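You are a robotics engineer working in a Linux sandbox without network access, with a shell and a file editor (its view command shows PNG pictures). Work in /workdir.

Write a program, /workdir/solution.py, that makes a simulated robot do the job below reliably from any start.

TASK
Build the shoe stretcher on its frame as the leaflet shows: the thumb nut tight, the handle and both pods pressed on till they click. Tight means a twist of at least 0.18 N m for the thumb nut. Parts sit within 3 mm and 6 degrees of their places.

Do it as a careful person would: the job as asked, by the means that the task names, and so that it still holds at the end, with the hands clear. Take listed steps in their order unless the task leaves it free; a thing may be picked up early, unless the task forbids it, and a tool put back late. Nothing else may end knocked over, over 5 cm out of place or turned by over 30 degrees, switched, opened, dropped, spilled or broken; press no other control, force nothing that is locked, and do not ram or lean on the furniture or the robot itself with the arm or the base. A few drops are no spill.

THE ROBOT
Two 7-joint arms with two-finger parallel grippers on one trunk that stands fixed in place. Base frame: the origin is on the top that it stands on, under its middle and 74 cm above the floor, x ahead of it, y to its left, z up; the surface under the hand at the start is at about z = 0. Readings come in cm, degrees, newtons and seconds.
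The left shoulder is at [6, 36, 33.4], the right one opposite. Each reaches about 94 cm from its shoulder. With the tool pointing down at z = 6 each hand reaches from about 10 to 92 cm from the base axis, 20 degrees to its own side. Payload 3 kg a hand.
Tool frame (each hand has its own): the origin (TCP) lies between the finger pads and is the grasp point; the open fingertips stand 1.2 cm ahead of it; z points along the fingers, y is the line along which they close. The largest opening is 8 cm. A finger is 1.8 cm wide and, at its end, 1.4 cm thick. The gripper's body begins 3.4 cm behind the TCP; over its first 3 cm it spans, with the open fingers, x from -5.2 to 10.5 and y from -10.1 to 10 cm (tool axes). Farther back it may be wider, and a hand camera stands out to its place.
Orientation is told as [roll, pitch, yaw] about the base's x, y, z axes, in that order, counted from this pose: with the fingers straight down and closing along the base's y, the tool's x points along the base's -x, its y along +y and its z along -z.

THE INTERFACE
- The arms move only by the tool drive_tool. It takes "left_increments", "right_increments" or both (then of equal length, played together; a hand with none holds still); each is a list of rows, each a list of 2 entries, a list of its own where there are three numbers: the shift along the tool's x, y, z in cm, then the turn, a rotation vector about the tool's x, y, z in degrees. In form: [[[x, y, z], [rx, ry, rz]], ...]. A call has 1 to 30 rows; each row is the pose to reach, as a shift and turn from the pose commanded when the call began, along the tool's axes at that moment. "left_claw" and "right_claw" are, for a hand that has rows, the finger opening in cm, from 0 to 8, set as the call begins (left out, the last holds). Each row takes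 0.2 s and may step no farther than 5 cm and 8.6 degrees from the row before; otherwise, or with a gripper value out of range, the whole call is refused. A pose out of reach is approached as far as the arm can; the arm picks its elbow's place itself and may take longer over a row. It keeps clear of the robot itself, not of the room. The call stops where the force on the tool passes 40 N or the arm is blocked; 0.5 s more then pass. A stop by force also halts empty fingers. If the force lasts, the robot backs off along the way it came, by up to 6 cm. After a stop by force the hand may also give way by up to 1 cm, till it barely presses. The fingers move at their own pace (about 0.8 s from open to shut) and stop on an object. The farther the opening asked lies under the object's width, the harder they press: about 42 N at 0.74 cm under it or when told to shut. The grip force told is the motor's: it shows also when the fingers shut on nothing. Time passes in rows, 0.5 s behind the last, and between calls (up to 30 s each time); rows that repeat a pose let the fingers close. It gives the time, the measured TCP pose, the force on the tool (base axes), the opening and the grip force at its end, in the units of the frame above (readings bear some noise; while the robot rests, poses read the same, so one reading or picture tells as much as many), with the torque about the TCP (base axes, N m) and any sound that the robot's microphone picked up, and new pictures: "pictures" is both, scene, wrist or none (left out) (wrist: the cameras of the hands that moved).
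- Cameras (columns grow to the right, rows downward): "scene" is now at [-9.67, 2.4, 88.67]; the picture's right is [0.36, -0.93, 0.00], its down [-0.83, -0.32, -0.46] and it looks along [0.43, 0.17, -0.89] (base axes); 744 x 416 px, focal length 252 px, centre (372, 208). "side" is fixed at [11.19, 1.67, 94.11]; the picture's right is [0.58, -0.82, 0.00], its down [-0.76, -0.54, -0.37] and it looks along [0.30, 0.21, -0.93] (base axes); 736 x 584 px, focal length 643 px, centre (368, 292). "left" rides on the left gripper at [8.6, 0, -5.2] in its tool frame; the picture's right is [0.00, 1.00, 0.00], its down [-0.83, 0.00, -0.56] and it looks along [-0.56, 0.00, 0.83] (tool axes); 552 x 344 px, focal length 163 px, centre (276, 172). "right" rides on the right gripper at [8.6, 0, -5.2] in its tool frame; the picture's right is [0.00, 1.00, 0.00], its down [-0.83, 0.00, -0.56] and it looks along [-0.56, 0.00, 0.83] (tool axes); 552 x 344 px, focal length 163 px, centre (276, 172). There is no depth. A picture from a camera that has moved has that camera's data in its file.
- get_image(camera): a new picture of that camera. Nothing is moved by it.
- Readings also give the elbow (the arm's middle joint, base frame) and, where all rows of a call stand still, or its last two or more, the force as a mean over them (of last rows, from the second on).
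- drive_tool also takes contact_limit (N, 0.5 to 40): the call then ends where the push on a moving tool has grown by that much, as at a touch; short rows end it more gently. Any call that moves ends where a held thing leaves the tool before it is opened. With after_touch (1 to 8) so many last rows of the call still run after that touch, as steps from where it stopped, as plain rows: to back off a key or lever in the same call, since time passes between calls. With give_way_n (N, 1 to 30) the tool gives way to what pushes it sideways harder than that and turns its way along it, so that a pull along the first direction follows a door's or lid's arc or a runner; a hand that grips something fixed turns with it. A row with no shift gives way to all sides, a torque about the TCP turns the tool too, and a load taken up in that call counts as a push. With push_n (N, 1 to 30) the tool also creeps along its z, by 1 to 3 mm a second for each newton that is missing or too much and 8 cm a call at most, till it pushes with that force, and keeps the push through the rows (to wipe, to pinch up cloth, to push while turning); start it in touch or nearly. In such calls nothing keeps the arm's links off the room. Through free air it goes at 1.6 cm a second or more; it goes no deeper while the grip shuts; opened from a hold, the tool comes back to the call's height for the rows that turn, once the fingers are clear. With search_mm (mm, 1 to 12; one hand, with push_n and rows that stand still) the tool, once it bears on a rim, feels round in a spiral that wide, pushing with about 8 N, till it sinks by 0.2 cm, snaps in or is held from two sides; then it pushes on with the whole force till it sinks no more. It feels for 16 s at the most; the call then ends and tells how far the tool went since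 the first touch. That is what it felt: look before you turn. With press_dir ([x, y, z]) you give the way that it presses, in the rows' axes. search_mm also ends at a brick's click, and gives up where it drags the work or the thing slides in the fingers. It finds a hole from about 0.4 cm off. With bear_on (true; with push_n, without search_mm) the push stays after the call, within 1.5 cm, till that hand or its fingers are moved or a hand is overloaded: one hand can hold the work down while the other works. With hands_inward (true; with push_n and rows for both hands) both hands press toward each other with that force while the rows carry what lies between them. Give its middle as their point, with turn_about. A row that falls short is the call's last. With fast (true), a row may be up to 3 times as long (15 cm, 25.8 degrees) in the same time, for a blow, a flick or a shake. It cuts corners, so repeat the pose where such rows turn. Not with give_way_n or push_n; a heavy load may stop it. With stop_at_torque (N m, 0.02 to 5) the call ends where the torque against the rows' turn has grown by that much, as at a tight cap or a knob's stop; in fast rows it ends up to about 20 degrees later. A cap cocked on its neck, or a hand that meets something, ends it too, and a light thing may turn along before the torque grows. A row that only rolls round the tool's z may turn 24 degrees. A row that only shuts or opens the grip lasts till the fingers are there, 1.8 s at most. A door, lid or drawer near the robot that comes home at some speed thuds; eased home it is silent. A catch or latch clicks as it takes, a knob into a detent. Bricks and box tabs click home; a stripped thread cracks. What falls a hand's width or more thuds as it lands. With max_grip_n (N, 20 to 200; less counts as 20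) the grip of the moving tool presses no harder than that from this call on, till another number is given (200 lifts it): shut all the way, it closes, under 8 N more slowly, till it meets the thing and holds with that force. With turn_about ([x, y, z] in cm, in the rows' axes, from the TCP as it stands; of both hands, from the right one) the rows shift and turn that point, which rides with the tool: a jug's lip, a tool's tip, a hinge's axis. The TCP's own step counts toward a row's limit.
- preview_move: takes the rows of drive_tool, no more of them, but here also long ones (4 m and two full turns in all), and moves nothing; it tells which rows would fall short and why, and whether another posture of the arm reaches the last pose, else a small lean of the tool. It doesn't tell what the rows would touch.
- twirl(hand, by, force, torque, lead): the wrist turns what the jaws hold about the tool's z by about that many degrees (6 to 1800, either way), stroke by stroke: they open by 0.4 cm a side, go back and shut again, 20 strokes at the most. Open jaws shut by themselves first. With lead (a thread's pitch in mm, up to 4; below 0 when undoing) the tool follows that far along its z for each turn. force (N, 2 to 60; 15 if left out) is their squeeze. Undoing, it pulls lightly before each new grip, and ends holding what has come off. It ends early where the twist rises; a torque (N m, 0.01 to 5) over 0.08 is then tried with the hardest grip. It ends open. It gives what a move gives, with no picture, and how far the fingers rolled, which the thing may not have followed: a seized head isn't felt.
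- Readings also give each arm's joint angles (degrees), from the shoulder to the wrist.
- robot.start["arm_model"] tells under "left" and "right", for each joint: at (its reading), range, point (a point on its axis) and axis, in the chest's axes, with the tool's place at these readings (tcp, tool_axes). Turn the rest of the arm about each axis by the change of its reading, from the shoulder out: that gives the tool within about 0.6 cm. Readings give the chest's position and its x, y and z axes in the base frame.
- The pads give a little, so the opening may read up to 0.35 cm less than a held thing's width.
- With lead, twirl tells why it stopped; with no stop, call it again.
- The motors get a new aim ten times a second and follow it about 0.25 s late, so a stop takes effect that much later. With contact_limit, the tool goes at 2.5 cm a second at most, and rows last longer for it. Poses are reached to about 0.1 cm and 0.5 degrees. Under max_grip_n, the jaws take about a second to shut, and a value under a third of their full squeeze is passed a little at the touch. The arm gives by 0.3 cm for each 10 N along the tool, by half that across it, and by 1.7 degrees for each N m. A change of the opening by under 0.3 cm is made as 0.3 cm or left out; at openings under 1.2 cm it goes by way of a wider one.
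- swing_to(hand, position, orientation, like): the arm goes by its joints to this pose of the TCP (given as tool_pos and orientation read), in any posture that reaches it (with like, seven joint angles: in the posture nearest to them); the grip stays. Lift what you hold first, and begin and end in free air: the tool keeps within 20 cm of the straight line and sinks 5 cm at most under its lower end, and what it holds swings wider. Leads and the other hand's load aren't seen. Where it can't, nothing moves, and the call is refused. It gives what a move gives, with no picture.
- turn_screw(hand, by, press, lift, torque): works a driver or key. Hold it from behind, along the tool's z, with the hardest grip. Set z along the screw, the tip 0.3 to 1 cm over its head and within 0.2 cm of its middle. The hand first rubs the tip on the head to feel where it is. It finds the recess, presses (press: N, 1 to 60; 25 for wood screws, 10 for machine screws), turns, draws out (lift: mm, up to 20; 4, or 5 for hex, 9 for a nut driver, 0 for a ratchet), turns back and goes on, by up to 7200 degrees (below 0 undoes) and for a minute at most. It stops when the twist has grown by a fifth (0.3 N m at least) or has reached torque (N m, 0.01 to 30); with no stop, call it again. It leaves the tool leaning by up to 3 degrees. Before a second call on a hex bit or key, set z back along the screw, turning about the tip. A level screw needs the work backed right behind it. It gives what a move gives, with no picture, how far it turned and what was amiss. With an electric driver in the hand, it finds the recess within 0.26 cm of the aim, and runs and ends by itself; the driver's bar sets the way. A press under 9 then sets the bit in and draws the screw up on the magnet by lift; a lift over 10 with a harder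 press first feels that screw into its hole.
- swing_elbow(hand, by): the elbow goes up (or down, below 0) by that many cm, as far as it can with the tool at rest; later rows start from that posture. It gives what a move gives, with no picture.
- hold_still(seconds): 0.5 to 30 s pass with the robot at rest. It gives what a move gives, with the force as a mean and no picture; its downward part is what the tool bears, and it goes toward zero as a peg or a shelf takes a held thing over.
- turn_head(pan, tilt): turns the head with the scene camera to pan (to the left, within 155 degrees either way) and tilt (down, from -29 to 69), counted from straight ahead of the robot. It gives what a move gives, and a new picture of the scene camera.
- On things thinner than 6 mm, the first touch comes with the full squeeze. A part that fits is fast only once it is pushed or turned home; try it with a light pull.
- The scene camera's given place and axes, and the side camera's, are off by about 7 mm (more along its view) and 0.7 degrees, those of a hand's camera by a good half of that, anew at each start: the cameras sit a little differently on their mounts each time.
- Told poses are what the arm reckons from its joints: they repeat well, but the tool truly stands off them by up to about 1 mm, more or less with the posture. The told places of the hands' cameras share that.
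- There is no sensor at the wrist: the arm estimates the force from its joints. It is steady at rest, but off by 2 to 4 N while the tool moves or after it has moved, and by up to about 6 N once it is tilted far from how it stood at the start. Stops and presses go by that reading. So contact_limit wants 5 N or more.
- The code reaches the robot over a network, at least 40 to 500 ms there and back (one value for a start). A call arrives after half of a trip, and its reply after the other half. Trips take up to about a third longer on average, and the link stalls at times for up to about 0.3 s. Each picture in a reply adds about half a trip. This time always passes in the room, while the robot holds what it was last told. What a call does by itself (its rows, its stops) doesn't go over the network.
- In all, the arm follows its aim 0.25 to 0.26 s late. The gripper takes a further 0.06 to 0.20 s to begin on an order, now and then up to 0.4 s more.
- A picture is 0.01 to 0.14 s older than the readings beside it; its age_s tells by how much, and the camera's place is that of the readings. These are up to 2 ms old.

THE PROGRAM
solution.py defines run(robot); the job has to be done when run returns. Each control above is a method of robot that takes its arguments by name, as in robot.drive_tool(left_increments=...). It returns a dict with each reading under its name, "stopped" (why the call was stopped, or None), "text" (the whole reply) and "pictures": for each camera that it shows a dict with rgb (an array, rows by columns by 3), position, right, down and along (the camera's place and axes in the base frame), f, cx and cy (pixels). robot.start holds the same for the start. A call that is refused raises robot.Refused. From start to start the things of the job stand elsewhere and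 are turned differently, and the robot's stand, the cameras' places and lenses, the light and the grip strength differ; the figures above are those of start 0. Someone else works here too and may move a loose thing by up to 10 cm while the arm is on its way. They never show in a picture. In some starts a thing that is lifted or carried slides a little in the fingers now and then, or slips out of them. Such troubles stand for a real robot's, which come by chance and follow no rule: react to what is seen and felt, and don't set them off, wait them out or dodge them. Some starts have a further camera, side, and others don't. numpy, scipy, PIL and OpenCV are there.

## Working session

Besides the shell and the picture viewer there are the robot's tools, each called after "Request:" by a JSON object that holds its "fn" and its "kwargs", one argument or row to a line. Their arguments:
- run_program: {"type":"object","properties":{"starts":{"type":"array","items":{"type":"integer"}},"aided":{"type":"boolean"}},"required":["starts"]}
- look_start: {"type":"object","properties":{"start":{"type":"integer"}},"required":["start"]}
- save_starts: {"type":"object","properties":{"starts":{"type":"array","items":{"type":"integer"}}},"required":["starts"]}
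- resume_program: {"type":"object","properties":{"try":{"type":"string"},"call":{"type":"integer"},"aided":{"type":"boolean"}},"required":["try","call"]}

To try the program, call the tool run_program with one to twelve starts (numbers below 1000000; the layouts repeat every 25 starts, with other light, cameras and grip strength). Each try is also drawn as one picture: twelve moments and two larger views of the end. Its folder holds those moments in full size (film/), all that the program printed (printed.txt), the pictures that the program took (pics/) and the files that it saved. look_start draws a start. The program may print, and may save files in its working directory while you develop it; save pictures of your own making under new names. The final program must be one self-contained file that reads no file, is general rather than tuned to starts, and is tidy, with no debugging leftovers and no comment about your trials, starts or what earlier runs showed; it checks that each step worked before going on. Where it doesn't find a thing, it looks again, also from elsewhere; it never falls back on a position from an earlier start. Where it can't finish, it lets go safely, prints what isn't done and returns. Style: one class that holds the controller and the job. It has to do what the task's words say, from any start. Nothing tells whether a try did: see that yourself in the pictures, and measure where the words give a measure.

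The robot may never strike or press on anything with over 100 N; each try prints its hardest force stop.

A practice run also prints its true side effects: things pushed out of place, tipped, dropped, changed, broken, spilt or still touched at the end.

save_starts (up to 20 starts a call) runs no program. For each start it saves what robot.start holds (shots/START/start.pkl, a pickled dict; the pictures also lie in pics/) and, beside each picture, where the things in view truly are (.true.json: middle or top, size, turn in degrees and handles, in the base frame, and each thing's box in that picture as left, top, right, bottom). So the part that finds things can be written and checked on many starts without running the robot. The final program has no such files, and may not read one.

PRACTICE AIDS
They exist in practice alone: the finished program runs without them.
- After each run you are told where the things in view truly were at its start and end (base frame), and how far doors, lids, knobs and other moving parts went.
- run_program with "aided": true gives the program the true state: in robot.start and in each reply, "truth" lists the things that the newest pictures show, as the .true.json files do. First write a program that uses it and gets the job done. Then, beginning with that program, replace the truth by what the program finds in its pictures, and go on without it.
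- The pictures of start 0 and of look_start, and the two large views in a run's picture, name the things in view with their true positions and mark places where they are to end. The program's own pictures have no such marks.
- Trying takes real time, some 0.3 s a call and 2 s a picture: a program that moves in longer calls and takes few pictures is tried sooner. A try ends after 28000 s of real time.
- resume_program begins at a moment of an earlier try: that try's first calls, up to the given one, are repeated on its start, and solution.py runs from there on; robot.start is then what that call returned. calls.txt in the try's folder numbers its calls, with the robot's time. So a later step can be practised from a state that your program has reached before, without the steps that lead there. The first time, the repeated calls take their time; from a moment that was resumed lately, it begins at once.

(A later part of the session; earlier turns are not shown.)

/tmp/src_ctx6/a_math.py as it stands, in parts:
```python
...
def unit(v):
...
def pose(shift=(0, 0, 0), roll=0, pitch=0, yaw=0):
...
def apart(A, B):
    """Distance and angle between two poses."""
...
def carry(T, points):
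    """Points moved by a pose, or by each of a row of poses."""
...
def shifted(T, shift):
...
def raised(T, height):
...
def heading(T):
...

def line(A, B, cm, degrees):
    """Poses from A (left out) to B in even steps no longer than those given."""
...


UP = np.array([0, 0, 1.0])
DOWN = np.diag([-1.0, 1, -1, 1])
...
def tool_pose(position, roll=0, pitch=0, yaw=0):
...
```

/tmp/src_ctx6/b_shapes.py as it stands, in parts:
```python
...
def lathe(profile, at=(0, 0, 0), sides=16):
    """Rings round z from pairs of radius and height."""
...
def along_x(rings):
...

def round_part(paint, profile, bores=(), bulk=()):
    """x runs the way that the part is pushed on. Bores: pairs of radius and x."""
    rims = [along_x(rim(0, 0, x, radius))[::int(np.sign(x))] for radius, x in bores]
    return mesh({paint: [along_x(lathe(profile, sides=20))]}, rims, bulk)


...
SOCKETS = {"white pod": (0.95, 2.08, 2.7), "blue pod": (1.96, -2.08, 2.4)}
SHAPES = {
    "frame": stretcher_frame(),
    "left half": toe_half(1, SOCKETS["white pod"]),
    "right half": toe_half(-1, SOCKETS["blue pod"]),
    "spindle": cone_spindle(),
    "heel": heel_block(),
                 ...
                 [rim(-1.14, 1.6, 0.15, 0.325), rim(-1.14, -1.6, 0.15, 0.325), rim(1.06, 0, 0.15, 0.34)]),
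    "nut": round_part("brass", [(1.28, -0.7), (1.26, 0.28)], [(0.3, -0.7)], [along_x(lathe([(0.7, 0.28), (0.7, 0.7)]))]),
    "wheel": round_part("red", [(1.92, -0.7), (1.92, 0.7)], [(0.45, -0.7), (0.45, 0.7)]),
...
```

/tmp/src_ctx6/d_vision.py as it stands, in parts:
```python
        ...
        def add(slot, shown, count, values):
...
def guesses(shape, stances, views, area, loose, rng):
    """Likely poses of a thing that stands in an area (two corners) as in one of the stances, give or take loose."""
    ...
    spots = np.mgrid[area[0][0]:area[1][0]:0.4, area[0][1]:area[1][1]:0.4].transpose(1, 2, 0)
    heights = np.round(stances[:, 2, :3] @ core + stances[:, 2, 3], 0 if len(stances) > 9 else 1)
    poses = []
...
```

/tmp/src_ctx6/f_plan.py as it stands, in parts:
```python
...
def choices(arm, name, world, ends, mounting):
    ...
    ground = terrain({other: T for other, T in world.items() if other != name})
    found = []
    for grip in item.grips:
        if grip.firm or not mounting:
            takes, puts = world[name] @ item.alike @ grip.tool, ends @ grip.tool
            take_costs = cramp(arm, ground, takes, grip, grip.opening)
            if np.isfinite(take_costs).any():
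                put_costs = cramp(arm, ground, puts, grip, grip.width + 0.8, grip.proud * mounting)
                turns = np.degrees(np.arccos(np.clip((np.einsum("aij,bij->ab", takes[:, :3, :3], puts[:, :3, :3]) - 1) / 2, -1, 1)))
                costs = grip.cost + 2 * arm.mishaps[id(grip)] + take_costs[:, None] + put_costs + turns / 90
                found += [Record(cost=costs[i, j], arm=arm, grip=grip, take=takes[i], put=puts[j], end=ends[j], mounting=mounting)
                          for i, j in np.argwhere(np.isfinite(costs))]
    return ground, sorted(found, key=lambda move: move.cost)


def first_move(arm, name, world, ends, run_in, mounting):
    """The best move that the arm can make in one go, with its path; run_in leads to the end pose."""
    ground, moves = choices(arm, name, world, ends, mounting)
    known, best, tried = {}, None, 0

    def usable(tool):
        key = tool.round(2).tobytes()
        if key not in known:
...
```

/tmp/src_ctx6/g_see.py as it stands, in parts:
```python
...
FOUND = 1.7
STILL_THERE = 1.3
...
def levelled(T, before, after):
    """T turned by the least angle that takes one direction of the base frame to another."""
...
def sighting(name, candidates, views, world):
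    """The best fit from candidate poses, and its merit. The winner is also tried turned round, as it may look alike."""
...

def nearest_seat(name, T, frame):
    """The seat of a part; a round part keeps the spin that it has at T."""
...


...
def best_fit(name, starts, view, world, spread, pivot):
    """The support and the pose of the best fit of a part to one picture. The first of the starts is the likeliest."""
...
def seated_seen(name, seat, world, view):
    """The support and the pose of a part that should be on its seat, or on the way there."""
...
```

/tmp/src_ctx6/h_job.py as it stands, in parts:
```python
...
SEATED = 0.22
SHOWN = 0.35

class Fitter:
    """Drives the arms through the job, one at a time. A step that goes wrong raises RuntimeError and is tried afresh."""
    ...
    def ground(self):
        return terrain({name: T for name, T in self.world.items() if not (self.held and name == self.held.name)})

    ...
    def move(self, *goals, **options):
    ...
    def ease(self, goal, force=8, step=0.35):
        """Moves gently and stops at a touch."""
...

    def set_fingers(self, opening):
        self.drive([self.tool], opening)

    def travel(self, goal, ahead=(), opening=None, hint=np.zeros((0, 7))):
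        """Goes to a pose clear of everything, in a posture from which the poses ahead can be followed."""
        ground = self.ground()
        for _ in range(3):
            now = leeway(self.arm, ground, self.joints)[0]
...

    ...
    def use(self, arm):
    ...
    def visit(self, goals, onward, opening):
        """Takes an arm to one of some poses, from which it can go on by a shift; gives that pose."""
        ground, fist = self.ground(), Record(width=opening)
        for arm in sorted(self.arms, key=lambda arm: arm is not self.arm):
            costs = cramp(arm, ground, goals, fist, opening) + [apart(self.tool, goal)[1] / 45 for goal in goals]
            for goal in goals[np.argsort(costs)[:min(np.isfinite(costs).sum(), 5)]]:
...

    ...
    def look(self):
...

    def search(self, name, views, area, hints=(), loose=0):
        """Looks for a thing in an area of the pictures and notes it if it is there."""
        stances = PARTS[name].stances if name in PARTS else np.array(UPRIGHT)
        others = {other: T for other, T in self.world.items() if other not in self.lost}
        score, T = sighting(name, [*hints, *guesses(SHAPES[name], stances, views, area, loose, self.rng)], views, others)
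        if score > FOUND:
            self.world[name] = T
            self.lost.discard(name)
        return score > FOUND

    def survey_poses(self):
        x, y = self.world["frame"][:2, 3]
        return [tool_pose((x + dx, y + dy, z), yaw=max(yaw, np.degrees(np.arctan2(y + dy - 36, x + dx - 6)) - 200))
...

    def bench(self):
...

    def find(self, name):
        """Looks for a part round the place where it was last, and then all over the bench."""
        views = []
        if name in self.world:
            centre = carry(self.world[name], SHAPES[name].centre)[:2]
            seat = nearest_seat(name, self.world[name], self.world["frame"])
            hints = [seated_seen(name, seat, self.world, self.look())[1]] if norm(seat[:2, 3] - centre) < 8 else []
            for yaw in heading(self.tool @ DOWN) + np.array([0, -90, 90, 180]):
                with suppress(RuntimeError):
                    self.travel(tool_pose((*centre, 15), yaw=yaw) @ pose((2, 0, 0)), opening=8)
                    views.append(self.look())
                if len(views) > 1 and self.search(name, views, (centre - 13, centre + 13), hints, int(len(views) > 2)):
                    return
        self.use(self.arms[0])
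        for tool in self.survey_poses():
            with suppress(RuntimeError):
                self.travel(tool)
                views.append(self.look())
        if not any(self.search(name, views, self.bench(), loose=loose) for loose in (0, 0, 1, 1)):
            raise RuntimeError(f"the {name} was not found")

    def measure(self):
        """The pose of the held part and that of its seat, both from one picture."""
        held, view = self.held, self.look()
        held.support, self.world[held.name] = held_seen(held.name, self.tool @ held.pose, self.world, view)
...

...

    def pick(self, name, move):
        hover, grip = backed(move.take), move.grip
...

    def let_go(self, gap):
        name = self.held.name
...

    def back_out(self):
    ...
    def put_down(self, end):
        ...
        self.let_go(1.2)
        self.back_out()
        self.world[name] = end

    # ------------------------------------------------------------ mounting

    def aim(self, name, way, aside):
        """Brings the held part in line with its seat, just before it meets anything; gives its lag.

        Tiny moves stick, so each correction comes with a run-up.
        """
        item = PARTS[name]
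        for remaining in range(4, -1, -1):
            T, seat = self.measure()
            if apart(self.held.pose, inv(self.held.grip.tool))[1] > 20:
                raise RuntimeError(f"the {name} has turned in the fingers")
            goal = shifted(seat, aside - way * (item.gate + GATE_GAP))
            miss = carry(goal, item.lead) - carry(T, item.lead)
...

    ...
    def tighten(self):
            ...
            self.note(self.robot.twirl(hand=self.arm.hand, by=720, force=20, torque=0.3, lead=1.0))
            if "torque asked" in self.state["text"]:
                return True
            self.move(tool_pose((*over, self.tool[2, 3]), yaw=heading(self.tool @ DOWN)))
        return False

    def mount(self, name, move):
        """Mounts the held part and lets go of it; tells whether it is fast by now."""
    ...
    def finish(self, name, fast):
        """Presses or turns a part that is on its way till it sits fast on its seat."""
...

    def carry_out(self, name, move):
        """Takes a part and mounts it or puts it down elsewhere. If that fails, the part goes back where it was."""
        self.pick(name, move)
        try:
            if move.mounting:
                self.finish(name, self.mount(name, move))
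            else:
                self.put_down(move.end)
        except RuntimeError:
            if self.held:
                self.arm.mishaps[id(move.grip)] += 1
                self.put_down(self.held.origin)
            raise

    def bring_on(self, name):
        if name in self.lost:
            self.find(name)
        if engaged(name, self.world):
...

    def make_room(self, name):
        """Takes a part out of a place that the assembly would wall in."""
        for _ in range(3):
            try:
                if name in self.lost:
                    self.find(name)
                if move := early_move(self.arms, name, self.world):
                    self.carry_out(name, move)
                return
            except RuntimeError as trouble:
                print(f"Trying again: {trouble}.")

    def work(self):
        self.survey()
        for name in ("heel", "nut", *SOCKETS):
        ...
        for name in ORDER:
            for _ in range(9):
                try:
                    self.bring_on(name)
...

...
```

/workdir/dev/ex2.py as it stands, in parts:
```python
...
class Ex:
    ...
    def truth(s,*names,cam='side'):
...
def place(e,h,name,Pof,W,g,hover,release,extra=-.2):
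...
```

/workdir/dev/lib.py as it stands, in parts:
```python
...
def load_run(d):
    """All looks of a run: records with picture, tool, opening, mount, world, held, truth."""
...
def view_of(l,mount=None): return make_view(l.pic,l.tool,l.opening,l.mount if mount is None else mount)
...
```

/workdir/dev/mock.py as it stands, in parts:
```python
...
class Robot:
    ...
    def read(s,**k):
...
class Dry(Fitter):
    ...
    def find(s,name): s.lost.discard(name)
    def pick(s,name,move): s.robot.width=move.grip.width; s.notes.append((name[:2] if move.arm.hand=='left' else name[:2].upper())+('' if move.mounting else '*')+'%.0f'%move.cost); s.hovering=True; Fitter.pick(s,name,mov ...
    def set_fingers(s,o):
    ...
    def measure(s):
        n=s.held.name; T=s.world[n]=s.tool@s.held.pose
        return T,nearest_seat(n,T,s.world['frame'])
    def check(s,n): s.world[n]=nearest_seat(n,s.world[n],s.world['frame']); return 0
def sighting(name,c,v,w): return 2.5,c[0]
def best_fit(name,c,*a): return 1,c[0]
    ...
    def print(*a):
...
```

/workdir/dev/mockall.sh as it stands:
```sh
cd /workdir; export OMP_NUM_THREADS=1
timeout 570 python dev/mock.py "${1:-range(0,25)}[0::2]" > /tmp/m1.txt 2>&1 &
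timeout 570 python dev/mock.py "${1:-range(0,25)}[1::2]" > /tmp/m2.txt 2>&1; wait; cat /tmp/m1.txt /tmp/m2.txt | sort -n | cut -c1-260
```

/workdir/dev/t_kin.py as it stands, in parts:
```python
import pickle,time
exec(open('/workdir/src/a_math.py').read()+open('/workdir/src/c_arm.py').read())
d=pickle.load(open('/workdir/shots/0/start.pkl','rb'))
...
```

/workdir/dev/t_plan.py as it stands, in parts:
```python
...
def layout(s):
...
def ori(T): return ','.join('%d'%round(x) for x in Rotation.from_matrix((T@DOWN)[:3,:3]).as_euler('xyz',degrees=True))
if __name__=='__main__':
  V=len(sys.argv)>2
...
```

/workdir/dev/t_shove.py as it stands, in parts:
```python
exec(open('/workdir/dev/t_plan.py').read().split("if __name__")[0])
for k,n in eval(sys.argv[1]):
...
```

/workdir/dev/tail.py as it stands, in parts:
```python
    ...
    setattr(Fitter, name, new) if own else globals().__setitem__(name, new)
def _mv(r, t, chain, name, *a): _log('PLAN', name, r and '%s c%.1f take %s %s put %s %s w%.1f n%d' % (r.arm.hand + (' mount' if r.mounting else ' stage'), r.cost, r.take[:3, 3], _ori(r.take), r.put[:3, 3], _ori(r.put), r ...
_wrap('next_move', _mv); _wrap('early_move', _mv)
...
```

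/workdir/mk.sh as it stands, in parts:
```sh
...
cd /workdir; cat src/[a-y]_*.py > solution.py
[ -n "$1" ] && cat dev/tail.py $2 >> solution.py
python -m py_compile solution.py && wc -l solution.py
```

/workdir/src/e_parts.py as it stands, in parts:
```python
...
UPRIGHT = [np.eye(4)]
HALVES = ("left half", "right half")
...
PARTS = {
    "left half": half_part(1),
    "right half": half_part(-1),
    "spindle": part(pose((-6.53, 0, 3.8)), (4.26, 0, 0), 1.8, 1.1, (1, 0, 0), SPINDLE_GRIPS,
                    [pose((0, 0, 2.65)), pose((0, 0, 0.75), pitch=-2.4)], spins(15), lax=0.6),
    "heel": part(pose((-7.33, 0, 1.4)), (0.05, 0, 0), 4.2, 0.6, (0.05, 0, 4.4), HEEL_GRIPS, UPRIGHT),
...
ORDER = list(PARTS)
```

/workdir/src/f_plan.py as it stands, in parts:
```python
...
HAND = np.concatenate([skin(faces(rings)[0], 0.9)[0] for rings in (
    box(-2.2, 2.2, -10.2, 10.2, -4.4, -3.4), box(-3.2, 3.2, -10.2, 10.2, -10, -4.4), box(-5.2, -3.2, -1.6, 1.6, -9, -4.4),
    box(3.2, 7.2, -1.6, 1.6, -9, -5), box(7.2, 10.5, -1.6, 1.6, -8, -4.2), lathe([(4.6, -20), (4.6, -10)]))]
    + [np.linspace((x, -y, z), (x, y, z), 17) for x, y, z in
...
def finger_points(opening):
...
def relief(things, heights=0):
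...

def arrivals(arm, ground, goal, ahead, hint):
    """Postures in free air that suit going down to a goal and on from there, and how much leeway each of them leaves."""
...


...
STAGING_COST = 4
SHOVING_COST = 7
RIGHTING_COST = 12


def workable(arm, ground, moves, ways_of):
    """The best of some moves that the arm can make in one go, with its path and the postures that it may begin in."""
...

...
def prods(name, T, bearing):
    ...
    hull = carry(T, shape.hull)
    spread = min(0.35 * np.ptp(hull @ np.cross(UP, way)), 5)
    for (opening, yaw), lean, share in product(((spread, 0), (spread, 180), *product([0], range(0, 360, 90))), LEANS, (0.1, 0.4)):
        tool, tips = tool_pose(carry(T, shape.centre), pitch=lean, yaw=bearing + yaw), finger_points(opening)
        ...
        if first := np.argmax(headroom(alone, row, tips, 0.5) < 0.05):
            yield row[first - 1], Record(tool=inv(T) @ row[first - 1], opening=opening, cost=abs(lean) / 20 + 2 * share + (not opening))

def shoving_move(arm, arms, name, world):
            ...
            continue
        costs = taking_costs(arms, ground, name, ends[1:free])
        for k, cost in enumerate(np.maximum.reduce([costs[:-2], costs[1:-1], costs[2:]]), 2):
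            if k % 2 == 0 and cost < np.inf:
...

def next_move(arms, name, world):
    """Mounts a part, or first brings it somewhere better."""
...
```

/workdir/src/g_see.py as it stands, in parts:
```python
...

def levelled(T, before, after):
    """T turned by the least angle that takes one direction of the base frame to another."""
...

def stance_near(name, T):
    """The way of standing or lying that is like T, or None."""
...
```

View /workdir/pics/look.png

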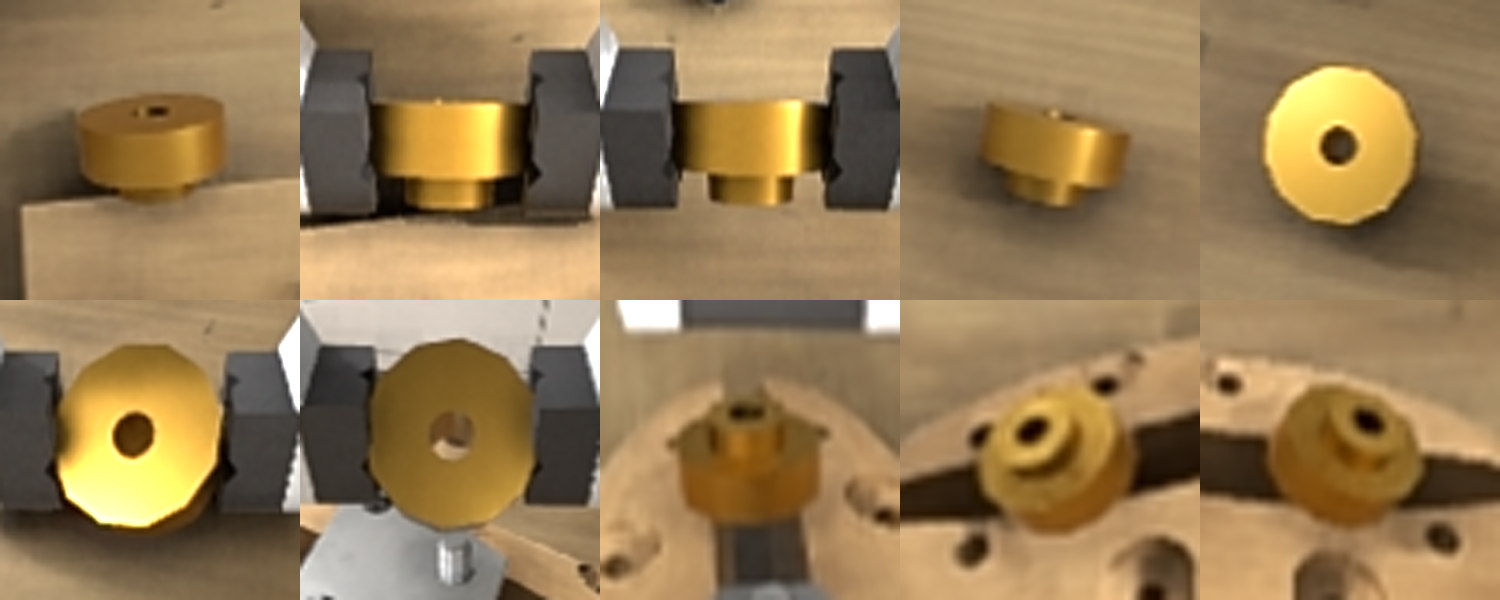

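```bash
cd /workdir && export OMP_NUM_THREADS=1; python - <<'E'
s=open('src/b_shapes.py').read()
s=s.replace('''round_part("brass", [(1.28, -0.7), (1.26, 0.28)], [(0.3, -0.7)], [along_x(lathe([(0.7, 0.28), (0.7, 0.7)]))])''',
'''round_part("brass", [(1.27, -0.7), (1.27, 0.26), (0.66, 0.26), (0.66, 0.7)], [(0.3, -0.7), (0.3, 0.7)])''')
s=s.replace("def round_part(paint, profile, bores=(), bulk=()):","def round_part(paint, profile, bores=()):").replace("sides=20))]}, rims, bulk)","sides=20))]}, rims)")
open('src/b_shapes.py','w').write(s)

s=open('src/e_parts.py').read()
s+='''

def fallen(name, turns, *pinches):
    """How a part may lie after a fall (roll and pitch), and how to pinch it then (a point, an axis and the width there).

    A part that can't be set right in one go is first turned into the first of these poses.
    """
    poses = [pose(roll=roll, pitch=pitch) for roll, pitch in turns]
    return Record(poses=[raised(T, -carry(T, SHAPES[name].hull)[:, 2].min()) for T in poses], pinches=pinches)


FALLEN = {
    **{name: fallen(name, [(90 * side, 0), (-128 * side, 7)], ((1.5, 1.85 * side, 1.3), 1, 3.6),
                    ((0.8, 1.7 * side, 1.65), 2, 3.3), ((2.8, 1.6 * side, 1.4), 2, 2.8)) for name, side in zip(HALVES, (1, -1))},
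    "spindle": fallen("spindle", [], ((0.6, 0, 0), 1, 0.7)),
    "heel": fallen("heel", [(0, 90), (95, -4), (-95, -4), (180, 0)], ((1, 0, 2.2), 1, 5.3), ((0.2, 0, 2.2), 0, 5.3), ((0.5, 0, 2.2), 2, 4.4)),
    "yoke": fallen("yoke", [], ((-1.2, 0, 0), 1, 4.5), ((0, 0, 0), 0, 3.8)),
    "nut": fallen("nut", [(0, 0), (0, 46), (0, -90)], ((-0.2, 0, 0), 1, 2.4)),
    "wheel": fallen("wheel", [(0, 90)], ((0, 0, 0), 1, 3.7)),
    "handle": fallen("handle", [(0, 90)], ((0, 0, 0), 1, 2.3)),
    **{name: fallen(name, [(0, -48), (0, -80)], ((-0.3, 0, 0), 1, 1.5)) for name in SOCKETS},
}
'''
open('src/e_parts.py','w').write(s)

s=open('src/f_plan.py').read()
a=s.index('def next_move'); 
s=s[:a]+'''def pinches(name, T):
    """Grips for a part that has fallen over. The fingers close level, which turns the part square to them."""
    spun = T @ PARTS[name].alike
    for point, axis, width in FALLEN[name].pinches:
        slopes = np.abs(spun[:, 2, axis])
        for part_pose in spun[slopes < min(slopes.min() + 0.1, 0.75)][:12]:
            across, centre = part_pose[:3, axis], carry(part_pose, point)
            squared = levelled(part_pose @ pose(point), across, unit(across * (1, 1, 0))) @ pose(np.negative(point))
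            for lean, yaw, lift in product(range(-50, 51, 10), (-90, 90), (0, 0.35, 0.7)):
                tool = backed(tool_pose(centre, pitch=lean, yaw=np.degrees(np.arctan2(across[1], across[0])) + yaw), lift)
                yield Record(tool=inv(T) @ tool, holds=inv(tool) @ squared, width=width, opening=min(width + 1.4 + 4 * abs(across[2]), 8),
                             cost=2 * lift + 6 * abs(across[2]))


def tilts(name, poses, stance):
    """For rows of poses of a part, the angles by which they lean out of a stance."""
    ups = PARTS[name].alike[:, :3, :3] @ stance[2, :3]
    return np.degrees(np.arccos(np.clip((poses[:, 2, :3] @ ups.T).max(1), -1, 1)))


ATTITUDES = np.array([pose(roll=roll) @ pose(pitch=lean) @ DOWN for roll, lean in product(range(-60, 61, 10), range(-60, 61, 5))])


def release(name, grip, stance):
    """The cost and the tool pose, over the origin, of letting go of a part so that it settles into a stance."""
    shape, poses = SHAPES[name], ATTITUDES @ grip.holds
    tilt = tilts(name, poses, stance)
    tools, poses, tilt = ATTITUDES[tilt < 36], poses[tilt < 36], tilt[tilt < 36]
    if not len(tools):
        return np.inf, None
    touching = -carry(poses, shape.hull)[..., 2].min(1)
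    heights = np.maximum.reduce([touching, 0.5 - carry(tools, HAND)[..., 2].min(1), 0.15 - carry(tools, finger_points(grip.opening))[..., 2].min(1)])
    fall = heights + carry(poses, [shape.centre])[:, 0, 2] - carry(stance, shape.centre)[2]
    costs = (tilt + 30 * np.maximum(fall, 0)) / (2 + shape.radius) + np.abs(tools[:, 2, 1]) + np.abs(tools[:, 2, 0])
    return costs.min(), raised(tools[costs.argmin()], heights[costs.argmin()])


def righting_move(arm, name, world):
    """Turns a part that has fallen over back into its stance, or part of the way there."""
    T, ground, alone = world[name], terrain(world, name), relief({name: world[name]})
    goals = [PARTS[name].stances[-1], *FALLEN[name].poses[:1]]
    goals = [goal for k, goal in enumerate(goals) if not k or tilts(name, T[None], goal)[0] > 45 < tilts(name, T[None], goals[0])[0] - 70]
    spot, found, moves = next(roomy_spots(arm, name, world)), [], []
    for grip in pinches(name, T):
        take = (T @ grip.tool)[None]
        tight = cramp(arm, ground, take, grip.width, grip.opening)[0]
        if tight < np.inf and headroom(alone, take, np.r_[HAND, finger_points(grip.opening)], 0)[0] > 0:
            for k, goal in enumerate(goals):
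                cost, tool = release(name, grip, goal)
                found.append((RIGHTING_COST + grip.cost + tight / 3 + cost + 8 * k, grip, take, tool))
    for cost, grip, take, tool in sorted(found, key=lambda entry: entry[0])[:40]:
        if cost < np.inf:
            puts = np.array([pose(spot, yaw=yaw) @ tool for yaw in range(0, 360, 30)])
            costs = cost + cramp(arm, ground, puts, grip.width, grip.opening) / 3 + turns_between(take, puts)[0] / 90
            moves += [Record(kind="right", cost=total, grip=grip, take=take[0], put=put) for total, put in zip(costs, puts)]
    return workable(arm, ground, moves, carrying(ground, name, -2 * UP))


def next_move(arms, name, world):
    """Mounts a part, or first brings it somewhere better."""
    def moves():
        yield mounting_move(arms, name, world)
        yield from (staging_move(arm, arms, name, world, world) for arm in arms)

    best = cheapest(moves(), STAGING_COST + 3)
    if best and best.cost < SHOVING_COST + 5:
        return best
    if not best and tilts(name, world[name][None], PARTS[name].stances[-1])[0] > 10:
        best = cheapest((righting_move(arm, name, world) for arm in arms), 0)
        if best:
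            return best
    return cheapest([best, *(shoving_move(arm, arms, name, world) for arm in arms)], 0)


def early_move(arms, name, world):
    """A move that gets a part out of a place that the parts before it would wall in, if it lies in one."""
    later = {**world, **{other: seat_of(other, world) for other in ORDER[:ORDER.index(name)]}}
    late = next_move(arms, name, later)
    if late and late.cost < 2.5 * STAGING_COST:
        return None
    early = cheapest((staging_move(arm, arms, name, world, later) for arm in arms), 2.5 * STAGING_COST)
    if late:
        return early if early and early.cost < late.cost - 2 else None
    return early or next_move(arms, name, world) and cheapest((shoving_move(arm, arms, name, world) for arm in arms), 0)
'''
s=s.replace('''        costs = taking_costs(arms, ground, name, ends[1:free])
''','''        costs = taking_costs(arms, ground, name, ends[1:free]) + 3 * (headroom(ground, ends[1:free], shape.hull, 1.25) < -0.2)
''')
s=s.replace('''    spread = min(0.35 * np.ptp(hull @ np.cross(UP, way)), 5)
''','''    length, breadth = np.ptp(hull @ way), np.ptp(hull @ np.cross(UP, way))
    spread = min(0.35 * breadth, 5)
''')
s=s.replace('''            yield row[first - 1], Record(tool=inv(T) @ row[first - 1], opening=opening, cost=abs(lean) / 20 + 2 * share + (not opening))''',
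'''            cost = abs(lean) / 20 + 2 * share + length / breadth + (0 if opening else shape.radius / 2)
            yield row[first - 1], Record(tool=inv(T) @ row[first - 1], opening=opening, cost=cost)''')
s=s.replace("SHOVING_COST = 7","SHOVING_COST = 6.5")
open('src/f_plan.py','w').write(s)

g=open('src/g_see.py').read()
a=g.index('def levelled'); b=g.index('def stance_near')
lev=g[a:b]; g=g[:a]+g[b:]
open('src/g_see.py','w').write(g)
m=open('src/a_math.py').read()
m=m.replace('def line(A, B',lev+'def line(A, B')
open('src/a_math.py','w').write(m)
E
cat > dev/t_right.py <<'E'
exec(open('/workdir/dev/t_plan.py').read().split("if __name__")[0])
for n in eval(sys.argv[1]):
  for i,F in enumerate(FALLEN[n].poses):
    W=layout(2)
    for o in ORDER[:ORDER.index(n)]: W[o]=seat_of(o,W)
    W[n]=pose((40,-14,0),yaw=-70+40*i)@F; t=time.time()
    m=next_move(arms,n,W)
    if m:
        E=m.put@m.grip.holds
        print(n,i,m.kind,m.arm.hand,'%.1f'%m.cost,m.take[:3,3],ori(m.take),'>',m.put[:3,3],ori(m.put),'up',E[2,:3],'low %.1f'%carry(E,SHAPES[n].hull)[:,2].min(),'cz %.1f'%carry(E,SHAPES[n].centre)[2],'%.0fs'%(time.time()-t),flush=True)
    else: print(n,i,None,'%.0fs'%(time.time()-t))
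E
(python dev/t_right.py "['left half','heel','wheel','handle']" > /tmp/a.txt 2>&1 & python dev/t_right.py "['right half','nut','white pod']" > /tmp/b.txt 2>&1; wait); cat /tmp/a.txt /tmp/b.txt
```

```text
left half 0 right left 38.6 [ 38.72 -15.32   1.7 ] 0,20,-70 > [ 44.5  -10.75   7.63] -60,0,-30 up [0.17 0.47 0.87] low 4.4 cz 8.1 3s
left half 1 right left 42.3 [ 40.57 -14.03   1.55] 0,-10,155 > [ 44.5  -10.75   7.63] -60,0,120 up [ 0.01 -0.5   0.87] low 5.1 cz 8.0 2s
heel 0 right left 20.8 [ 40.83 -16.29   2.51] 0,-20,110 > [ 44.5  -10.75   2.84] 0,60,150 up [-0.17 -0.    0.98] low 0.0 cz 2.6 2s
heel 1 right right 22.2 [ 39.09 -16.     2.56] 0,-20,60 > [ 44.5  -10.75   2.86] 0,60,150 up [0.   0.26 0.97] low 0.0 cz 2.9 2s
heel 2 right right 22.6 [ 39.75 -11.36   3.1 ] 0,40,100 > [ 44.5  -10.75   3.61] 0,-35,150 up [ 0.   -0.34  0.94] low 0.0 cz 3.0 3s
heel 3 right left 29.2 [ 40.49 -13.42   2.86] 0,-20,50 > [ 44.5  -10.75   2.8 ] 0,60,150 up [-0.98  0.   -0.17] low 0.2 cz 3.4 3s
wheel 0 None 6s
handle 0 mount left 4.6 [ 39.55 -13.62   4.18] 0,60,140 > [36.5  27.45  4.39] 0,-30,-90 up [0. 0. 1.] low 2.6 cz 3.8 1s
right half 0 right right 38.4 [ 42.39 -16.48   2.21] 0,30,-70 > [18.   -7.    7.63] 60,0,60 up [ 0.25 -0.43  0.87] low 3.3 cz 7.4 3s
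right half 1 right left 42.4 [ 40.36 -14.51   1.89] 0,-10,145 > [18.   -7.25  7.63] 60,0,150 up [0.01 0.5  0.87] low 5.0 cz 7.8 2s
nut 0 right left 23.1 [ 39.78 -13.39   1.8 ] 0,40,110 > [ 40.   -12.75   1.72] 0,-25,180 up [-0.91 -0.   -0.42] low 0.0 cz 0.9 2s
nut 1 stage left 7.3 [ 39.46 -13.69   1.7 ] 0,29,150 > [ 40.   -12.75   1.59] 0,-15,160 up [-1.  0.  0.] low -0.0 cz 0.7 2s
nut 2 None 4s
Traceback (most recent call last):
  File "/workdir/dev/t_right.py", line 9, in <module>
    E=m.put@m.grip.holds
            ^^^^^^^^^^^^
AttributeError: 'types.SimpleNamespace' object has no attribute 'holds'
```

```bash
cd /workdir && export OMP_NUM_THREADS=1; python - <<'E'
s=open('src/f_plan.py').read()
a=s.index('def pinches'); b=s.index('def next_move')
s=s[:a]+'''def pinches(name, T):
    """Grips for a part that has fallen over. The fingers close level, which turns the part square to them."""
    spun = T @ PARTS[name].alike
    for point, axis, width in FALLEN[name].pinches:
        slopes = np.abs(spun[:, 2, axis])
        for part_pose in spun[slopes < min(slopes.min() + 0.1, 0.75)][:12]:
            across, centre = part_pose[:3, axis], carry(part_pose, point)
            squared = levelled(part_pose @ pose(point), across, unit(across * (1, 1, 0))) @ pose(np.negative(point))
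            for lean, yaw, lift in product(range(-50, 51, 10), (-90, 90), (0, 0.35, 0.7, 1)):
                tool = tool_pose(centre + lift * UP, pitch=lean, yaw=np.degrees(np.arctan2(across[1], across[0])) + yaw)
                yield Record(tool=inv(T) @ tool, holds=inv(tool) @ squared, width=width, opening=min(width + 1.4 + 4 * abs(across[2]), 8),
                             cost=2 * lift + 6 * abs(across[2]))


def lean_from(name, T, stance):
    """The angle by which a part leans out of a stance, and the direction that would be up in it."""
    ups = PARTS[name].alike[:, :3, :3] @ stance[2, :3] @ T[:3, :3].T
    return np.degrees(np.arccos(min(ups[:, 2].max(), 1))), ups[ups[:, 2].argmax()]


def release(name, grip, stance):
    """The cost and the pose, over the origin, in which to let go of a part so that it settles into a stance."""
    shape, best = SHAPES[name], (np.inf, None)
    height = carry(stance, shape.centre)[2]
    for lean in range(-75, 76, 5):
        end = tool_pose((0, 0, 0), pitch=lean) @ grip.holds
        tilt, up = lean_from(name, end, stance)
        if tilt < (33 if height < 3 else 8):
            end, tilt = (levelled(end, up, UP), 0) if tilt < 8 else (end, tilt)
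            end = shifted(end, -carry(end, shape.centre))
            tool = end @ inv(grip.holds)
            end = raised(end, -np.r_[carry(end, shape.hull), carry(tool, HAND) - 0.4, carry(tool, FINGERS) - 0.1][:, 2].min())
            cost = (tilt + 40 * max(carry(end, shape.centre)[2] - height, 0)) / 4 + abs(lean) / 45
            best = min(best, (cost, end), key=lambda option: option[0])
    return best


def righting_move(arm, name, world):
    """Turns a part that has fallen over back into its stance, or part of the way there."""
    T, ground, alone = world[name], terrain(world, name), relief({name: world[name]})
    goals = [PARTS[name].stances[-1]] + [stance for stance in FALLEN[name].poses[:1] if lean_from(name, T, stance)[0] > 45]
    spot, found, moves = next(roomy_spots(arm, name, world)), [], []
    for grip in pinches(name, T):
        take = (T @ grip.tool)[None]
        tight = cramp(arm, ground, take, grip.width, grip.opening)[0]
        if tight < np.inf and headroom(alone, take, np.r_[HAND, finger_points(grip.opening)], 0)[0] > 0:
            for k, goal in enumerate(goals):
                cost, end = release(name, grip, goal)
                if cost < 15:
                    found.append((grip.cost + tight / 3 + cost + 10 * k, grip, take, end))
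    for cost, grip, take, end in sorted(found, key=lambda option: option[0])[:40]:
        ends = np.array([pose(spot, yaw=yaw) @ end for yaw in range(0, 360, 30)])
        puts = ends @ inv(grip.holds)
        costs = cost + cramp(arm, ground, puts, grip.width, grip.width + 1.2) / 3 + turns_between(take, puts)[0] / 90
        moves += [Record(kind="right", cost=costs[k], grip=grip, take=take[0], put=puts[k], end=ends[k]) for k in range(len(ends))]
    return workable(arm, ground, moves, carrying(ground, name, -2 * UP))


'''+s[b:]
s=s.replace("RIGHTING_COST = 12\n","")
s=s.replace("tilts(name, world[name][None], PARTS[name].stances[-1])[0] > 10","lean_from(name, world[name], PARTS[name].stances[-1])[0] > 10")
s=s[:s.index("    if late:\n")]+'''    if not early and not late:
        return cheapest((shoving_move(arm, arms, name, world) for arm in arms), 0)
    return early if early and (not late or early.cost < late.cost - 2) else None
'''
open('src/f_plan.py','w').write(s)
s=open('src/e_parts.py').read()
s=s.replace("[(90 * side, 0), (-128 * side, 7)]","[(0, -90), (90 * side, 0), (-128 * side, 7)]")
open('src/e_parts.py','w').write(s)
s=open('dev/t_right.py').read().replace("E=m.put@m.grip.holds","E=m.end")
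open('dev/t_right.py','w').write(s)
E
(python dev/t_right.py "['left half','heel','wheel','handle']" > /tmp/a.txt 2>&1 & python dev/t_right.py "['right half','nut','white pod']" > /tmp/b.txt 2>&1; wait); cat /tmp/a.txt /tmp/b.txt
```

```text
left half 0 mount right 2.3 [ 41.08 -11.27   8.19] 0,75,110 > [38.87  2.24  6.49] 0,-15,90 up [0. 0. 1.] low 4.3 cz 6.5 1s
left half 1 None 2s
left half 2 right left 16.4 [ 40.46 -13.66   1.55] 0,-20,-165 > [ 44.3  -11.3    7.79] 0,79,-180 up [ 1. -0.  0.] low 0.0 cz 7.0 4s
heel 0 right left 14.0 [ 40.75 -16.07   2.85] 0,-20,110 > [ 44.43 -10.71   2.7 ] 0,60,150 up [-0.17 -0.    0.98] low 0.0 cz 2.7 2s
/workdir/src/f_plan.py:328: RuntimeWarning: invalid value encountered in arccos
  return np.degrees(np.arccos(min(ups[:, 2].max(), 1))), ups[ups[:, 2].argmax()]
heel 1 right right 16.6 [ 39.09 -16.     2.56] 0,-20,60 > [ 44.56 -10.65   2.86] 0,60,150 up [0.   0.26 0.97] low 0.0 cz 2.9 3s
heel 2 right left 16.3 [ 39.83 -11.8    3.56] 0,50,100 > [44.89 -9.83  2.98] 0,-35,-120 up [ 0.   -0.17  0.98] low 0.2 cz 2.9 3s
heel 3 right left 24.7 [ 40.64 -13.23   3.2 ] 0,40,-130 > [44.5  -9.5   2.83] 0,-30,-90 up [-0.94  0.   -0.34] low 0.0 cz 3.4 3s
wheel 0 right right 8.9 [ 40.  -14.    1.7] 0,50,125 > [ 41.48 -11.75   2.16] 0,-30,180 up [ 0.17  0.   -0.98] low 0.0 cz 2.0 5s
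handle 0 mount left 4.6 [ 39.55 -13.62   4.18] 0,60,140 > [36.5  27.45  4.39] 0,-30,-90 up [0. 0. 1.] low 2.6 cz 3.8 1s
right half 0 mount right 2.3 [ 37.42 -12.61   8.19] 0,75,110 > [34.13  2.24  6.49] 0,-15,90 up [0. 0. 1.] low 4.3 cz 6.5 1s
/workdir/src/f_plan.py:328: RuntimeWarning: invalid value encountered in arccos
  return np.degrees(np.arccos(min(ups[:, 2].max(), 1))), ups[ups[:, 2].argmax()]
right half 1 right right 12.6 [ 43.12 -14.19   1.6 ] 0,20,-30 > [17.2  -7.3   9.79] 0,-70,-90 up [ 1. -0.  0.] low 0.0 cz 7.0 3s
right half 2 right right 16.5 [ 42.5  -13.68   1.53] 0,30,5 > [18.8  -6.7   9.79] 0,-69,-90 up [1. 0. 0.] low -0.0 cz 7.0 3s
nut 0 right left 12.4 [ 39.93 -13.81   2.26] 0,40,110 > [ 40.82 -12.75   1.52] 0,-25,180 up [-0.91 -0.   -0.42] low 0.0 cz 0.9 3s
nut 1 stage left 7.3 [ 39.46 -13.69   1.7 ] 0,29,150 > [ 40.   -12.75   1.59] 0,-15,160 up [-1.  0.  0.] low -0.0 cz 0.7 2s
nut 2 right left 20.6 [ 40.  -14.    1.5] 0,50,130 > [ 40.77 -12.75   1.6 ] 0,-25,180 up [ 0.26 -0.   -0.97] low 0.0 cz 1.4 5s
white pod 0 shove left 16.0 [ 37.74 -15.31   1.42] 0,0,30 > [ 40.6  -13.66   1.42] 0,0,30 up [0.74 0.   0.67] low 0.0 cz 1.0 33s
white pod 1 right left 11.4 [ 39.95 -13.97   1.72] 0,50,130 > [ 40.63 -13.     1.49] 0,-20,180 up [ 0.18  0.   -0.98] low 0.4 cz 1.2 5s
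```

```bash
cd /workdir && export OMP_NUM_THREADS=1; python - <<'E'
s=open('src/f_plan.py').read()
s=s.replace("np.arccos(min(ups[:, 2].max(), 1))","np.arccos(ups[:, 2].max().clip(-1, 1))")
a=s.index("    spot, found, moves = next(roomy_spots"); b=s.index('def next_move')
s=s[:a]+'''    found = []
    for grip in pinches(name, T):
        take = T @ grip.tool
        tight = cramp(arm, ground, take[None], grip.width, grip.opening)[0]
        if tight < np.inf and headroom(alone, take[None], np.r_[HAND, finger_points(grip.opening)], 0)[0] > 0:
            for k, goal in enumerate(goals):
                cost, end = release(name, grip, goal)
                if cost < 15:
                    found.append((grip.cost + tight / 3 + cost + 10 * k, grip, take, end))

    def moves_to(spot):
        for cost, grip, take, end in sorted(found, key=lambda option: option[0])[:40]:
            ends = np.array([pose(spot, yaw=yaw) @ end for yaw in range(0, 360, 30)])
            puts = ends @ inv(grip.holds)
            costs = cost + cramp(arm, ground, puts, grip.width, grip.width + 1.2) / 3 + turns_between(take[None], puts)[0] / 90
            yield from (Record(kind="right", cost=costs[k], grip=grip, take=take, put=puts[k], end=ends[k]) for k in range(len(ends)))

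    return cheapest((workable(arm, ground, moves_to(spot), carrying(ground, name, -2 * UP)) for spot in roomy_spots(arm, name, world)), np.inf)


'''+s[b:]
s=s.replace('''def arrivals(arm''','''def lookout(ground, place, yaw):
    """A tool pose from which the camera sees a place well."""
    tool = tool_pose((*place[:2], max(place[2] + 11, 15)), yaw=yaw) @ pose((2, 0, 0))
    return raised(tool, np.clip(1.5 - headroom(ground, tool[None], HAND, 1.25)[0], 0, 15))


def arrivals(arm''')
open('src/f_plan.py','w').write(s)

s=open('src/h_job.py').read()
s=s.replace('''        return terrain({name: T for name, T in self.world.items() if not (self.held and name == self.held.name)})''',
'''        return terrain(self.world, self.held and self.held.name)''')
s=s.replace('''        ground, fist = self.ground(), Record(width=opening)
''','''        ground = self.ground()
''').replace("cramp(arm, ground, goals, fist, opening)","cramp(arm, ground, goals, opening, opening)")

a=s.index("    def search(self"); b=s.index("    def survey_poses")
s=s[:a]+'''    def search(self, name, views, area, hints=(), loose=0):
        """Looks for a thing in an area of the pictures and notes it if it is there."""
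        others = {other: T for other, T in self.world.items() if other not in self.lost}
        groups = stance_groups(name, name in self.world, loose)
        candidates = [T for group in groups for T in guesses(SHAPES[name], group, views, area, loose, self.rng)]
        score, T = sighting(name, [*hints, *candidates], views, others)
        if score > FOUND:
            self.world[name] = T
            self.lost.discard(name)
        return score > FOUND

'''+s[b:]

a=s.index("    def find(self"); b=s.index("    def measure")
s=s[:a]+'''    def find(self, name):
        """Looks for a part round the place where it was last, and then all over the bench."""
        views = []
        if name in self.world:
            centre = carry(self.world[name], SHAPES[name].centre)
            seat = nearest_seat(name, self.world[name], self.world["frame"])
            hints = [self.world[name]]
            for yaw in heading(self.tool @ DOWN) + np.array([0, -90, 90, 180]):
                with suppress(RuntimeError):
                    self.travel(lookout(self.ground(), centre, yaw), opening=8)
                    views.append(self.look())
                    if norm((seat[:3, 3] - centre)[:2]) < 8:
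                        hints.append(seated_seen(name, seat, self.world, views[-1])[1])
                    if len(views) > 1 and self.search(name, views, (centre - 13, centre + 13), hints, int(len(views) > 2)):
                        return
        self.use(self.arms[0])
        for tool in self.survey_poses():
            with suppress(RuntimeError):
                self.travel(tool)
                views.append(self.look())
        if not any(self.search(name, views, self.bench(), loose=loose) for loose in (0, 0, 1, 1)):
            raise RuntimeError(f"the {name} was not found")

'''+s[b:]

a=s.index("    def pick(self"); b=s.index("    def let_go")
s=s[:a]+'''    def approach(self, name, move):
        """Hovers over a part, makes sure that it still lies as the move has it, and gives the tool pose that meets it."""
        hover = backed(move.take)
        self.use(move.arm)
        self.travel(hover, through(hover, move.take) + move.path, move.grip.opening, move.postures)
        seen = still_there(name, self.world, self.look(), self.rng)
        if seen is None:
            self.lost.add(name)
            raise RuntimeError(f"the {name} is no longer where it was seen")
        self.world[name] = min(seen @ PARTS[name].alike, key=lambda T: apart(T @ move.grip.tool, move.take)[1])
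        take = self.world[name] @ move.grip.tool
        shift, turn = apart(take, move.take)
        if shift > 0.6 or turn > 12:
            raise RuntimeError(f"the {name} lies otherwise than it seemed to")
        self.move(backed(take, 3))
        return take

    def shove(self, name, move):
        start, slide = self.approach(name, move), move.put[:3, 3] - move.take[:3, 3]
        self.lost.add(name)
        if self.ease(start):
            self.ease(shifted(start, slide), 12)
            self.world[name] = move.end
            self.move(shifted(self.tool, -0.4 * unit(slide)))
        self.back_out()

    def pick(self, name, move):
        take, grip = self.approach(name, move), move.grip
        if self.ease(take, 10) or apart(self.tool, take)[0] < 0.35:
            self.set_fingers(0)
        if abs(self.opening - grip.width) > 0.7 or self.opening < 0.3:
            self.set_fingers(grip.opening)
            self.back_out()
            self.arm.mishaps[id(grip)] += 1
            self.lost.add(name)
            raise RuntimeError(f"the {name} did not come between the fingers")
        _, T = best_fit(name, [take @ grip.holds], self.look(), self.world, (0.15, 0.15, 0.04, 1.5, 1.5, 4), None)
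        self.held = Record(name=name, grip=grip, origin=take @ grip.holds, pose=inv(self.tool) @ T)

'''+s[b:]
s=s.replace('''        self.back_out()
        self.world[name] = end

''','''        self.back_out()
        self.world[name] = end

    def put_back(self):
        """Puts the held part down where it was taken or, failing that, on whatever lies under it."""
        name = self.held.name
        self.arm.mishaps[id(self.held.grip)] += 1
        self.lost.add(name)
        with suppress(RuntimeError):
            self.put_down(self.held.origin)
        if self.held:
            self.ease(raised(self.tool, -carry(self.tool, self.load)[:, 2].min()))
            self.let_go(1.2)
            self.back_out()

''')
s=s.replace('''            if apart(self.held.pose, inv(self.held.grip.tool))[1] > 20:''','''            if apart(self.held.pose, self.held.grip.holds)[1] > 20 or self.held.support < SHOWN:''')
s=s.replace("SHOWN = 0.35","SHOWN = 0.37")
s=s.replace('''            if "torque asked" in self.state["text"]:
                return True
''','''            if "torque asked" in self.state["text"]:
                return True
            if self.opening < 1:
                break
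''')
a=s.index("    def carry_out"); b=s.index("    def bring_on")
s=s[:a]+'''    def carry_out(self, name, move):
        """Shoves a part, or takes it and mounts it or puts it down elsewhere. If that fails, it goes back where it was."""
        if move.kind == "shove":
            return self.shove(name, move)
        self.pick(name, move)
        try:
            if move.kind == "mount":
                self.finish(name, self.mount(name, move))
            else:
                self.put_down(move.end)
        finally:
            if self.held:
                self.put_back()
        if move.kind == "right":
            self.lost.add(name)

'''+s[b:]
a=s.index("    def make_room"); b=s.index("    def work")
s=s[:a]+'''    def make_room(self, name):
        """Takes a part out of a place that the assembly would wall in."""
        for _ in range(4):
            try:
                if name in self.lost:
                    self.find(name)
                if move := early_move(self.arms, name, self.world):
                    self.carry_out(name, move)
                if not move or move.kind == "stage":
                    return
            except RuntimeError as trouble:
                print(f"Trying again: {trouble}.")

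'''+s[b:]
s=s.replace("            for _ in range(9):\n","            for _ in range(12):\n")
open('src/h_job.py','w').write(s)

g=open('src/g_see.py').read()
g=g.replace('''def nearest_seat(''','''def stance_groups(name, seen_before, loose):
    """The ways that a thing may stand, in groups that are each searched for. A loose search also looks on top of things."""
    if name not in PARTS:
        return [np.array(UPRIGHT)]
    groups = [PARTS[name].stances]
    if seen_before or loose or SHAPES[name].radius < 2.2:
        groups += [[T] for T in FALLEN[name].poses]
    return [np.array([raised(T, z) for T in group for z in ((0, 0, 1.5, 3, 4.5) if loose else (0,))]) for group in groups]


def still_there(name, world, view, rng):
    """The pose of a part in a close picture, or None unless it shows best about where it was."""
    T = world[name]
    score, seen = sighting(name, [T], [view], world)
    centre = carry(T, SHAPES[name].centre)
    rival, elsewhere = sighting(name, guesses(SHAPES[name], T[None], [view], (centre - 7, centre + 7), 0, rng), [view], world)
    if rival > score + 0.15:
        return elsewhere if norm(carry(elsewhere, SHAPES[name].centre) - centre) < 0.4 and rival > FOUND else None
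    return seen if score > STILL_THERE else None


def nearest_seat(''')
open('src/g_see.py','w').write(g)
v=open('src/d_vision.py').read()
v=v.replace("np.round(stances[:, 2, :3] @ core + stances[:, 2, 3], 0 if len(stances) > 9 else 1)","np.round(stances[:, 2, :3] @ core + stances[:, 2, 3], 1)")
open('src/d_vision.py','w').write(v)

t=open('dev/tail.py').read()
t=t.replace("r.arm.hand + (' mount' if r.mounting else ' stage')","r.arm.hand + ' ' + r.kind").replace("r.grip.width, len(r.path)","r.grip.opening, len(r.path)")
open('dev/tail.py','w').write(t)
m=open('dev/mock.py').read()
m=m.replace("('' if move.mounting else '*')","{'mount':'','stage':'*','right':'^'}[move.kind]")
m=m.replace("    def set_fingers","    def shove(s,name,move): s.notes.append(name[:2]+'>%.0f'%move.cost); Fitter.shove(s,name,move)\n    def set_fingers")
m=m.replace("def sighting(name,c,v,w): return 2.5,c[0]","def still_there(name,w,*a): return w[name]")
m=m.replace("T=s.world[n]=s.tool@s.held.pose","T=s.world[n]=s.tool@s.held.pose; s.held.support=1")
open('dev/mock.py','w').write(m)
E
cat > dev/t_still.py <<'E'
"""Hover check: merit at the known place against the best rival."""
exec(open('/workdir/dev/lib.py').read())
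import re
rng=np.random.default_rng(0); R={}
for d in sorted(glob.glob('/workdir/runs/'+sys.argv[1])):
    L={l.n:l for l in load_run(d)}
    for m in re.finditer(r'^ *(\d+) +\d+ SEE ([a-z ]+) ([\d.]+) .*\] 1 TRUE',open(d+'/log.txt').read(),re.M):
        n=m[2]; l=L.pop(int(m[1]),None)
        if not l or n not in PARTS or n not in l.world or n not in l.truth: continue
        v=view_of(l); T=l.world[n]; c=carry(T,SHAPES[n].centre); off=norm(c-l.truth[n]['centre']); t=time.time()
        s,F=sighting(n,[T],[v],l.world); r,E=sighting(n,guesses(SHAPES[n],T[None],[v],(c-7,c+7),0,rng),[v],l.world)
        e=lambda X: norm(carry(X,SHAPES[n].centre)-l.truth[n]['centre'])
        if off>.4 or r>s+.1 or s<1.7 or e(F)>.3: print(d[14:],l.n,n,'off %.1f own %.2f err %.1f rival %.2f err %.1f tilt %s'%(off,s,e(F),r,e(E),l.truth[n].get('tilt')))
        else: R.setdefault(n,[]).append((s,time.time()-t))
for n,r in R.items(): print(n,len(r),np.min(r,0),np.median(r,0))
E
(python dev/t_still.py "028*" > /tmp/a.txt 2>&1 & python dev/t_still.py "027*" > /tmp/b.txt 2>&1; wait); cat /tmp/a.txt /tmp/b.txt
```

```text
028_start0 44 blue pod off 8.0 own 0.03 err 8.2 rival 0.99 err 12.5 tilt 90
028_start0 301 white pod off 0.1 own 1.56 err 0.2 rival 1.21 err 10.7 tilt 90
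028_start1 108 spindle off 0.2 own 1.58 err 0.0 rival 1.58 err 0.0 tilt 92
028_start1 165 nut off 0.4 own 1.40 err 0.4 rival 1.52 err 0.6 tilt 46
028_start1 178 nut off 0.3 own 1.28 err 0.4 rival 1.36 err 0.4 tilt 42
028_start1 186 nut off 0.3 own 1.88 err 0.4 rival 1.88 err 0.4 tilt 42
028_start12 60 right half off 7.8 own 0.09 err 7.9 rival 1.37 err 1.0 tilt 0
028_start12 162 heel off 0.1 own 1.56 err 0.0 rival 1.56 err 0.0 tilt 0
028_start19 102 spindle off 0.1 own 1.60 err 0.1 rival 1.72 err 0.9 tilt 92
028_start2 100 spindle off 1.0 own 1.58 err 1.2 rival 1.89 err 0.1 tilt 90
028_start2 235 handle off 0.8 own 1.59 err 0.8 rival 2.43 err 0.2 tilt 92
028_start2 320 white pod off 0.5 own 2.18 err 0.1 rival 2.24 err 0.0 tilt 90
028_start5 117 spindle off 0.1 own 1.67 err 0.1 rival 1.70 err 0.7 tilt 90
left half 7 [2.16 0.22] [2.28 0.25]
right half 9 [2.12 0.22] [2.38 0.24]
spindle 6 [1.72 0.26] [1.87 0.34]
heel 5 [1.89 0.27] [2.1 0.3]
yoke 6 [2.29 0.35] [2.34 0.4 ]
nut 7 [1.94 0.16] [2.39 0.17]
wheel 5 [2.46 0.14] [2.51 0.16]
handle 12 [2.27 0.18] [2.48 0.2 ]
white pod 9 [1.84 0.33] [2.2  0.35]
blue pod 8 [2.05 0.28] [2.25 0.32]
027_start10 209 wheel off 0.4 own 2.42 err 0.1 rival 2.42 err 0.1 tilt 90
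027_start19 115 spindle off 0.2 own 1.64 err 0.1 rival 1.56 err 1.4 tilt 92
027_start19 122 spindle off 0.1 own 1.64 err 0.1 rival 1.47 err 1.1 tilt 92
027_start19 129 spindle off 0.1 own 1.65 err 0.1 rival 1.61 err 1.1 tilt 92
027_start19 136 spindle off 0.1 own 1.65 err 0.1 rival 1.64 err 0.1 tilt 92
027_start19 143 spindle off 0.1 own 1.63 err 0.1 rival 1.55 err 1.4 tilt 92
027_start19 150 spindle off 0.1 own 1.60 err 0.1 rival 1.53 err 1.2 tilt 92
027_start19 157 spindle off 0.1 own 1.62 err 0.1 rival 1.63 err 0.1 tilt 92
027_start19 164 spindle off 0.1 own 1.59 err 0.1 rival 1.59 err 0.1 tilt 92
white pod 5 [1.93 0.36] [2.15 0.38]
left half 7 [2.14 0.24] [2.26 0.25]
right half 6 [2.25 0.24] [2.34 0.26]
spindle 3 [1.88 0.27] [1.92 0.27]
heel 1 [2.11 0.3 ] [2.11 0.3 ]
yoke 1 [2.33 0.39] [2.33 0.39]
nut 1 [2.3  0.17] [2.3  0.17]
handle 1 [2.56 0.19] [2.56 0.19]
blue pod 2 [2.28 0.27] [2.37 0.33]
```

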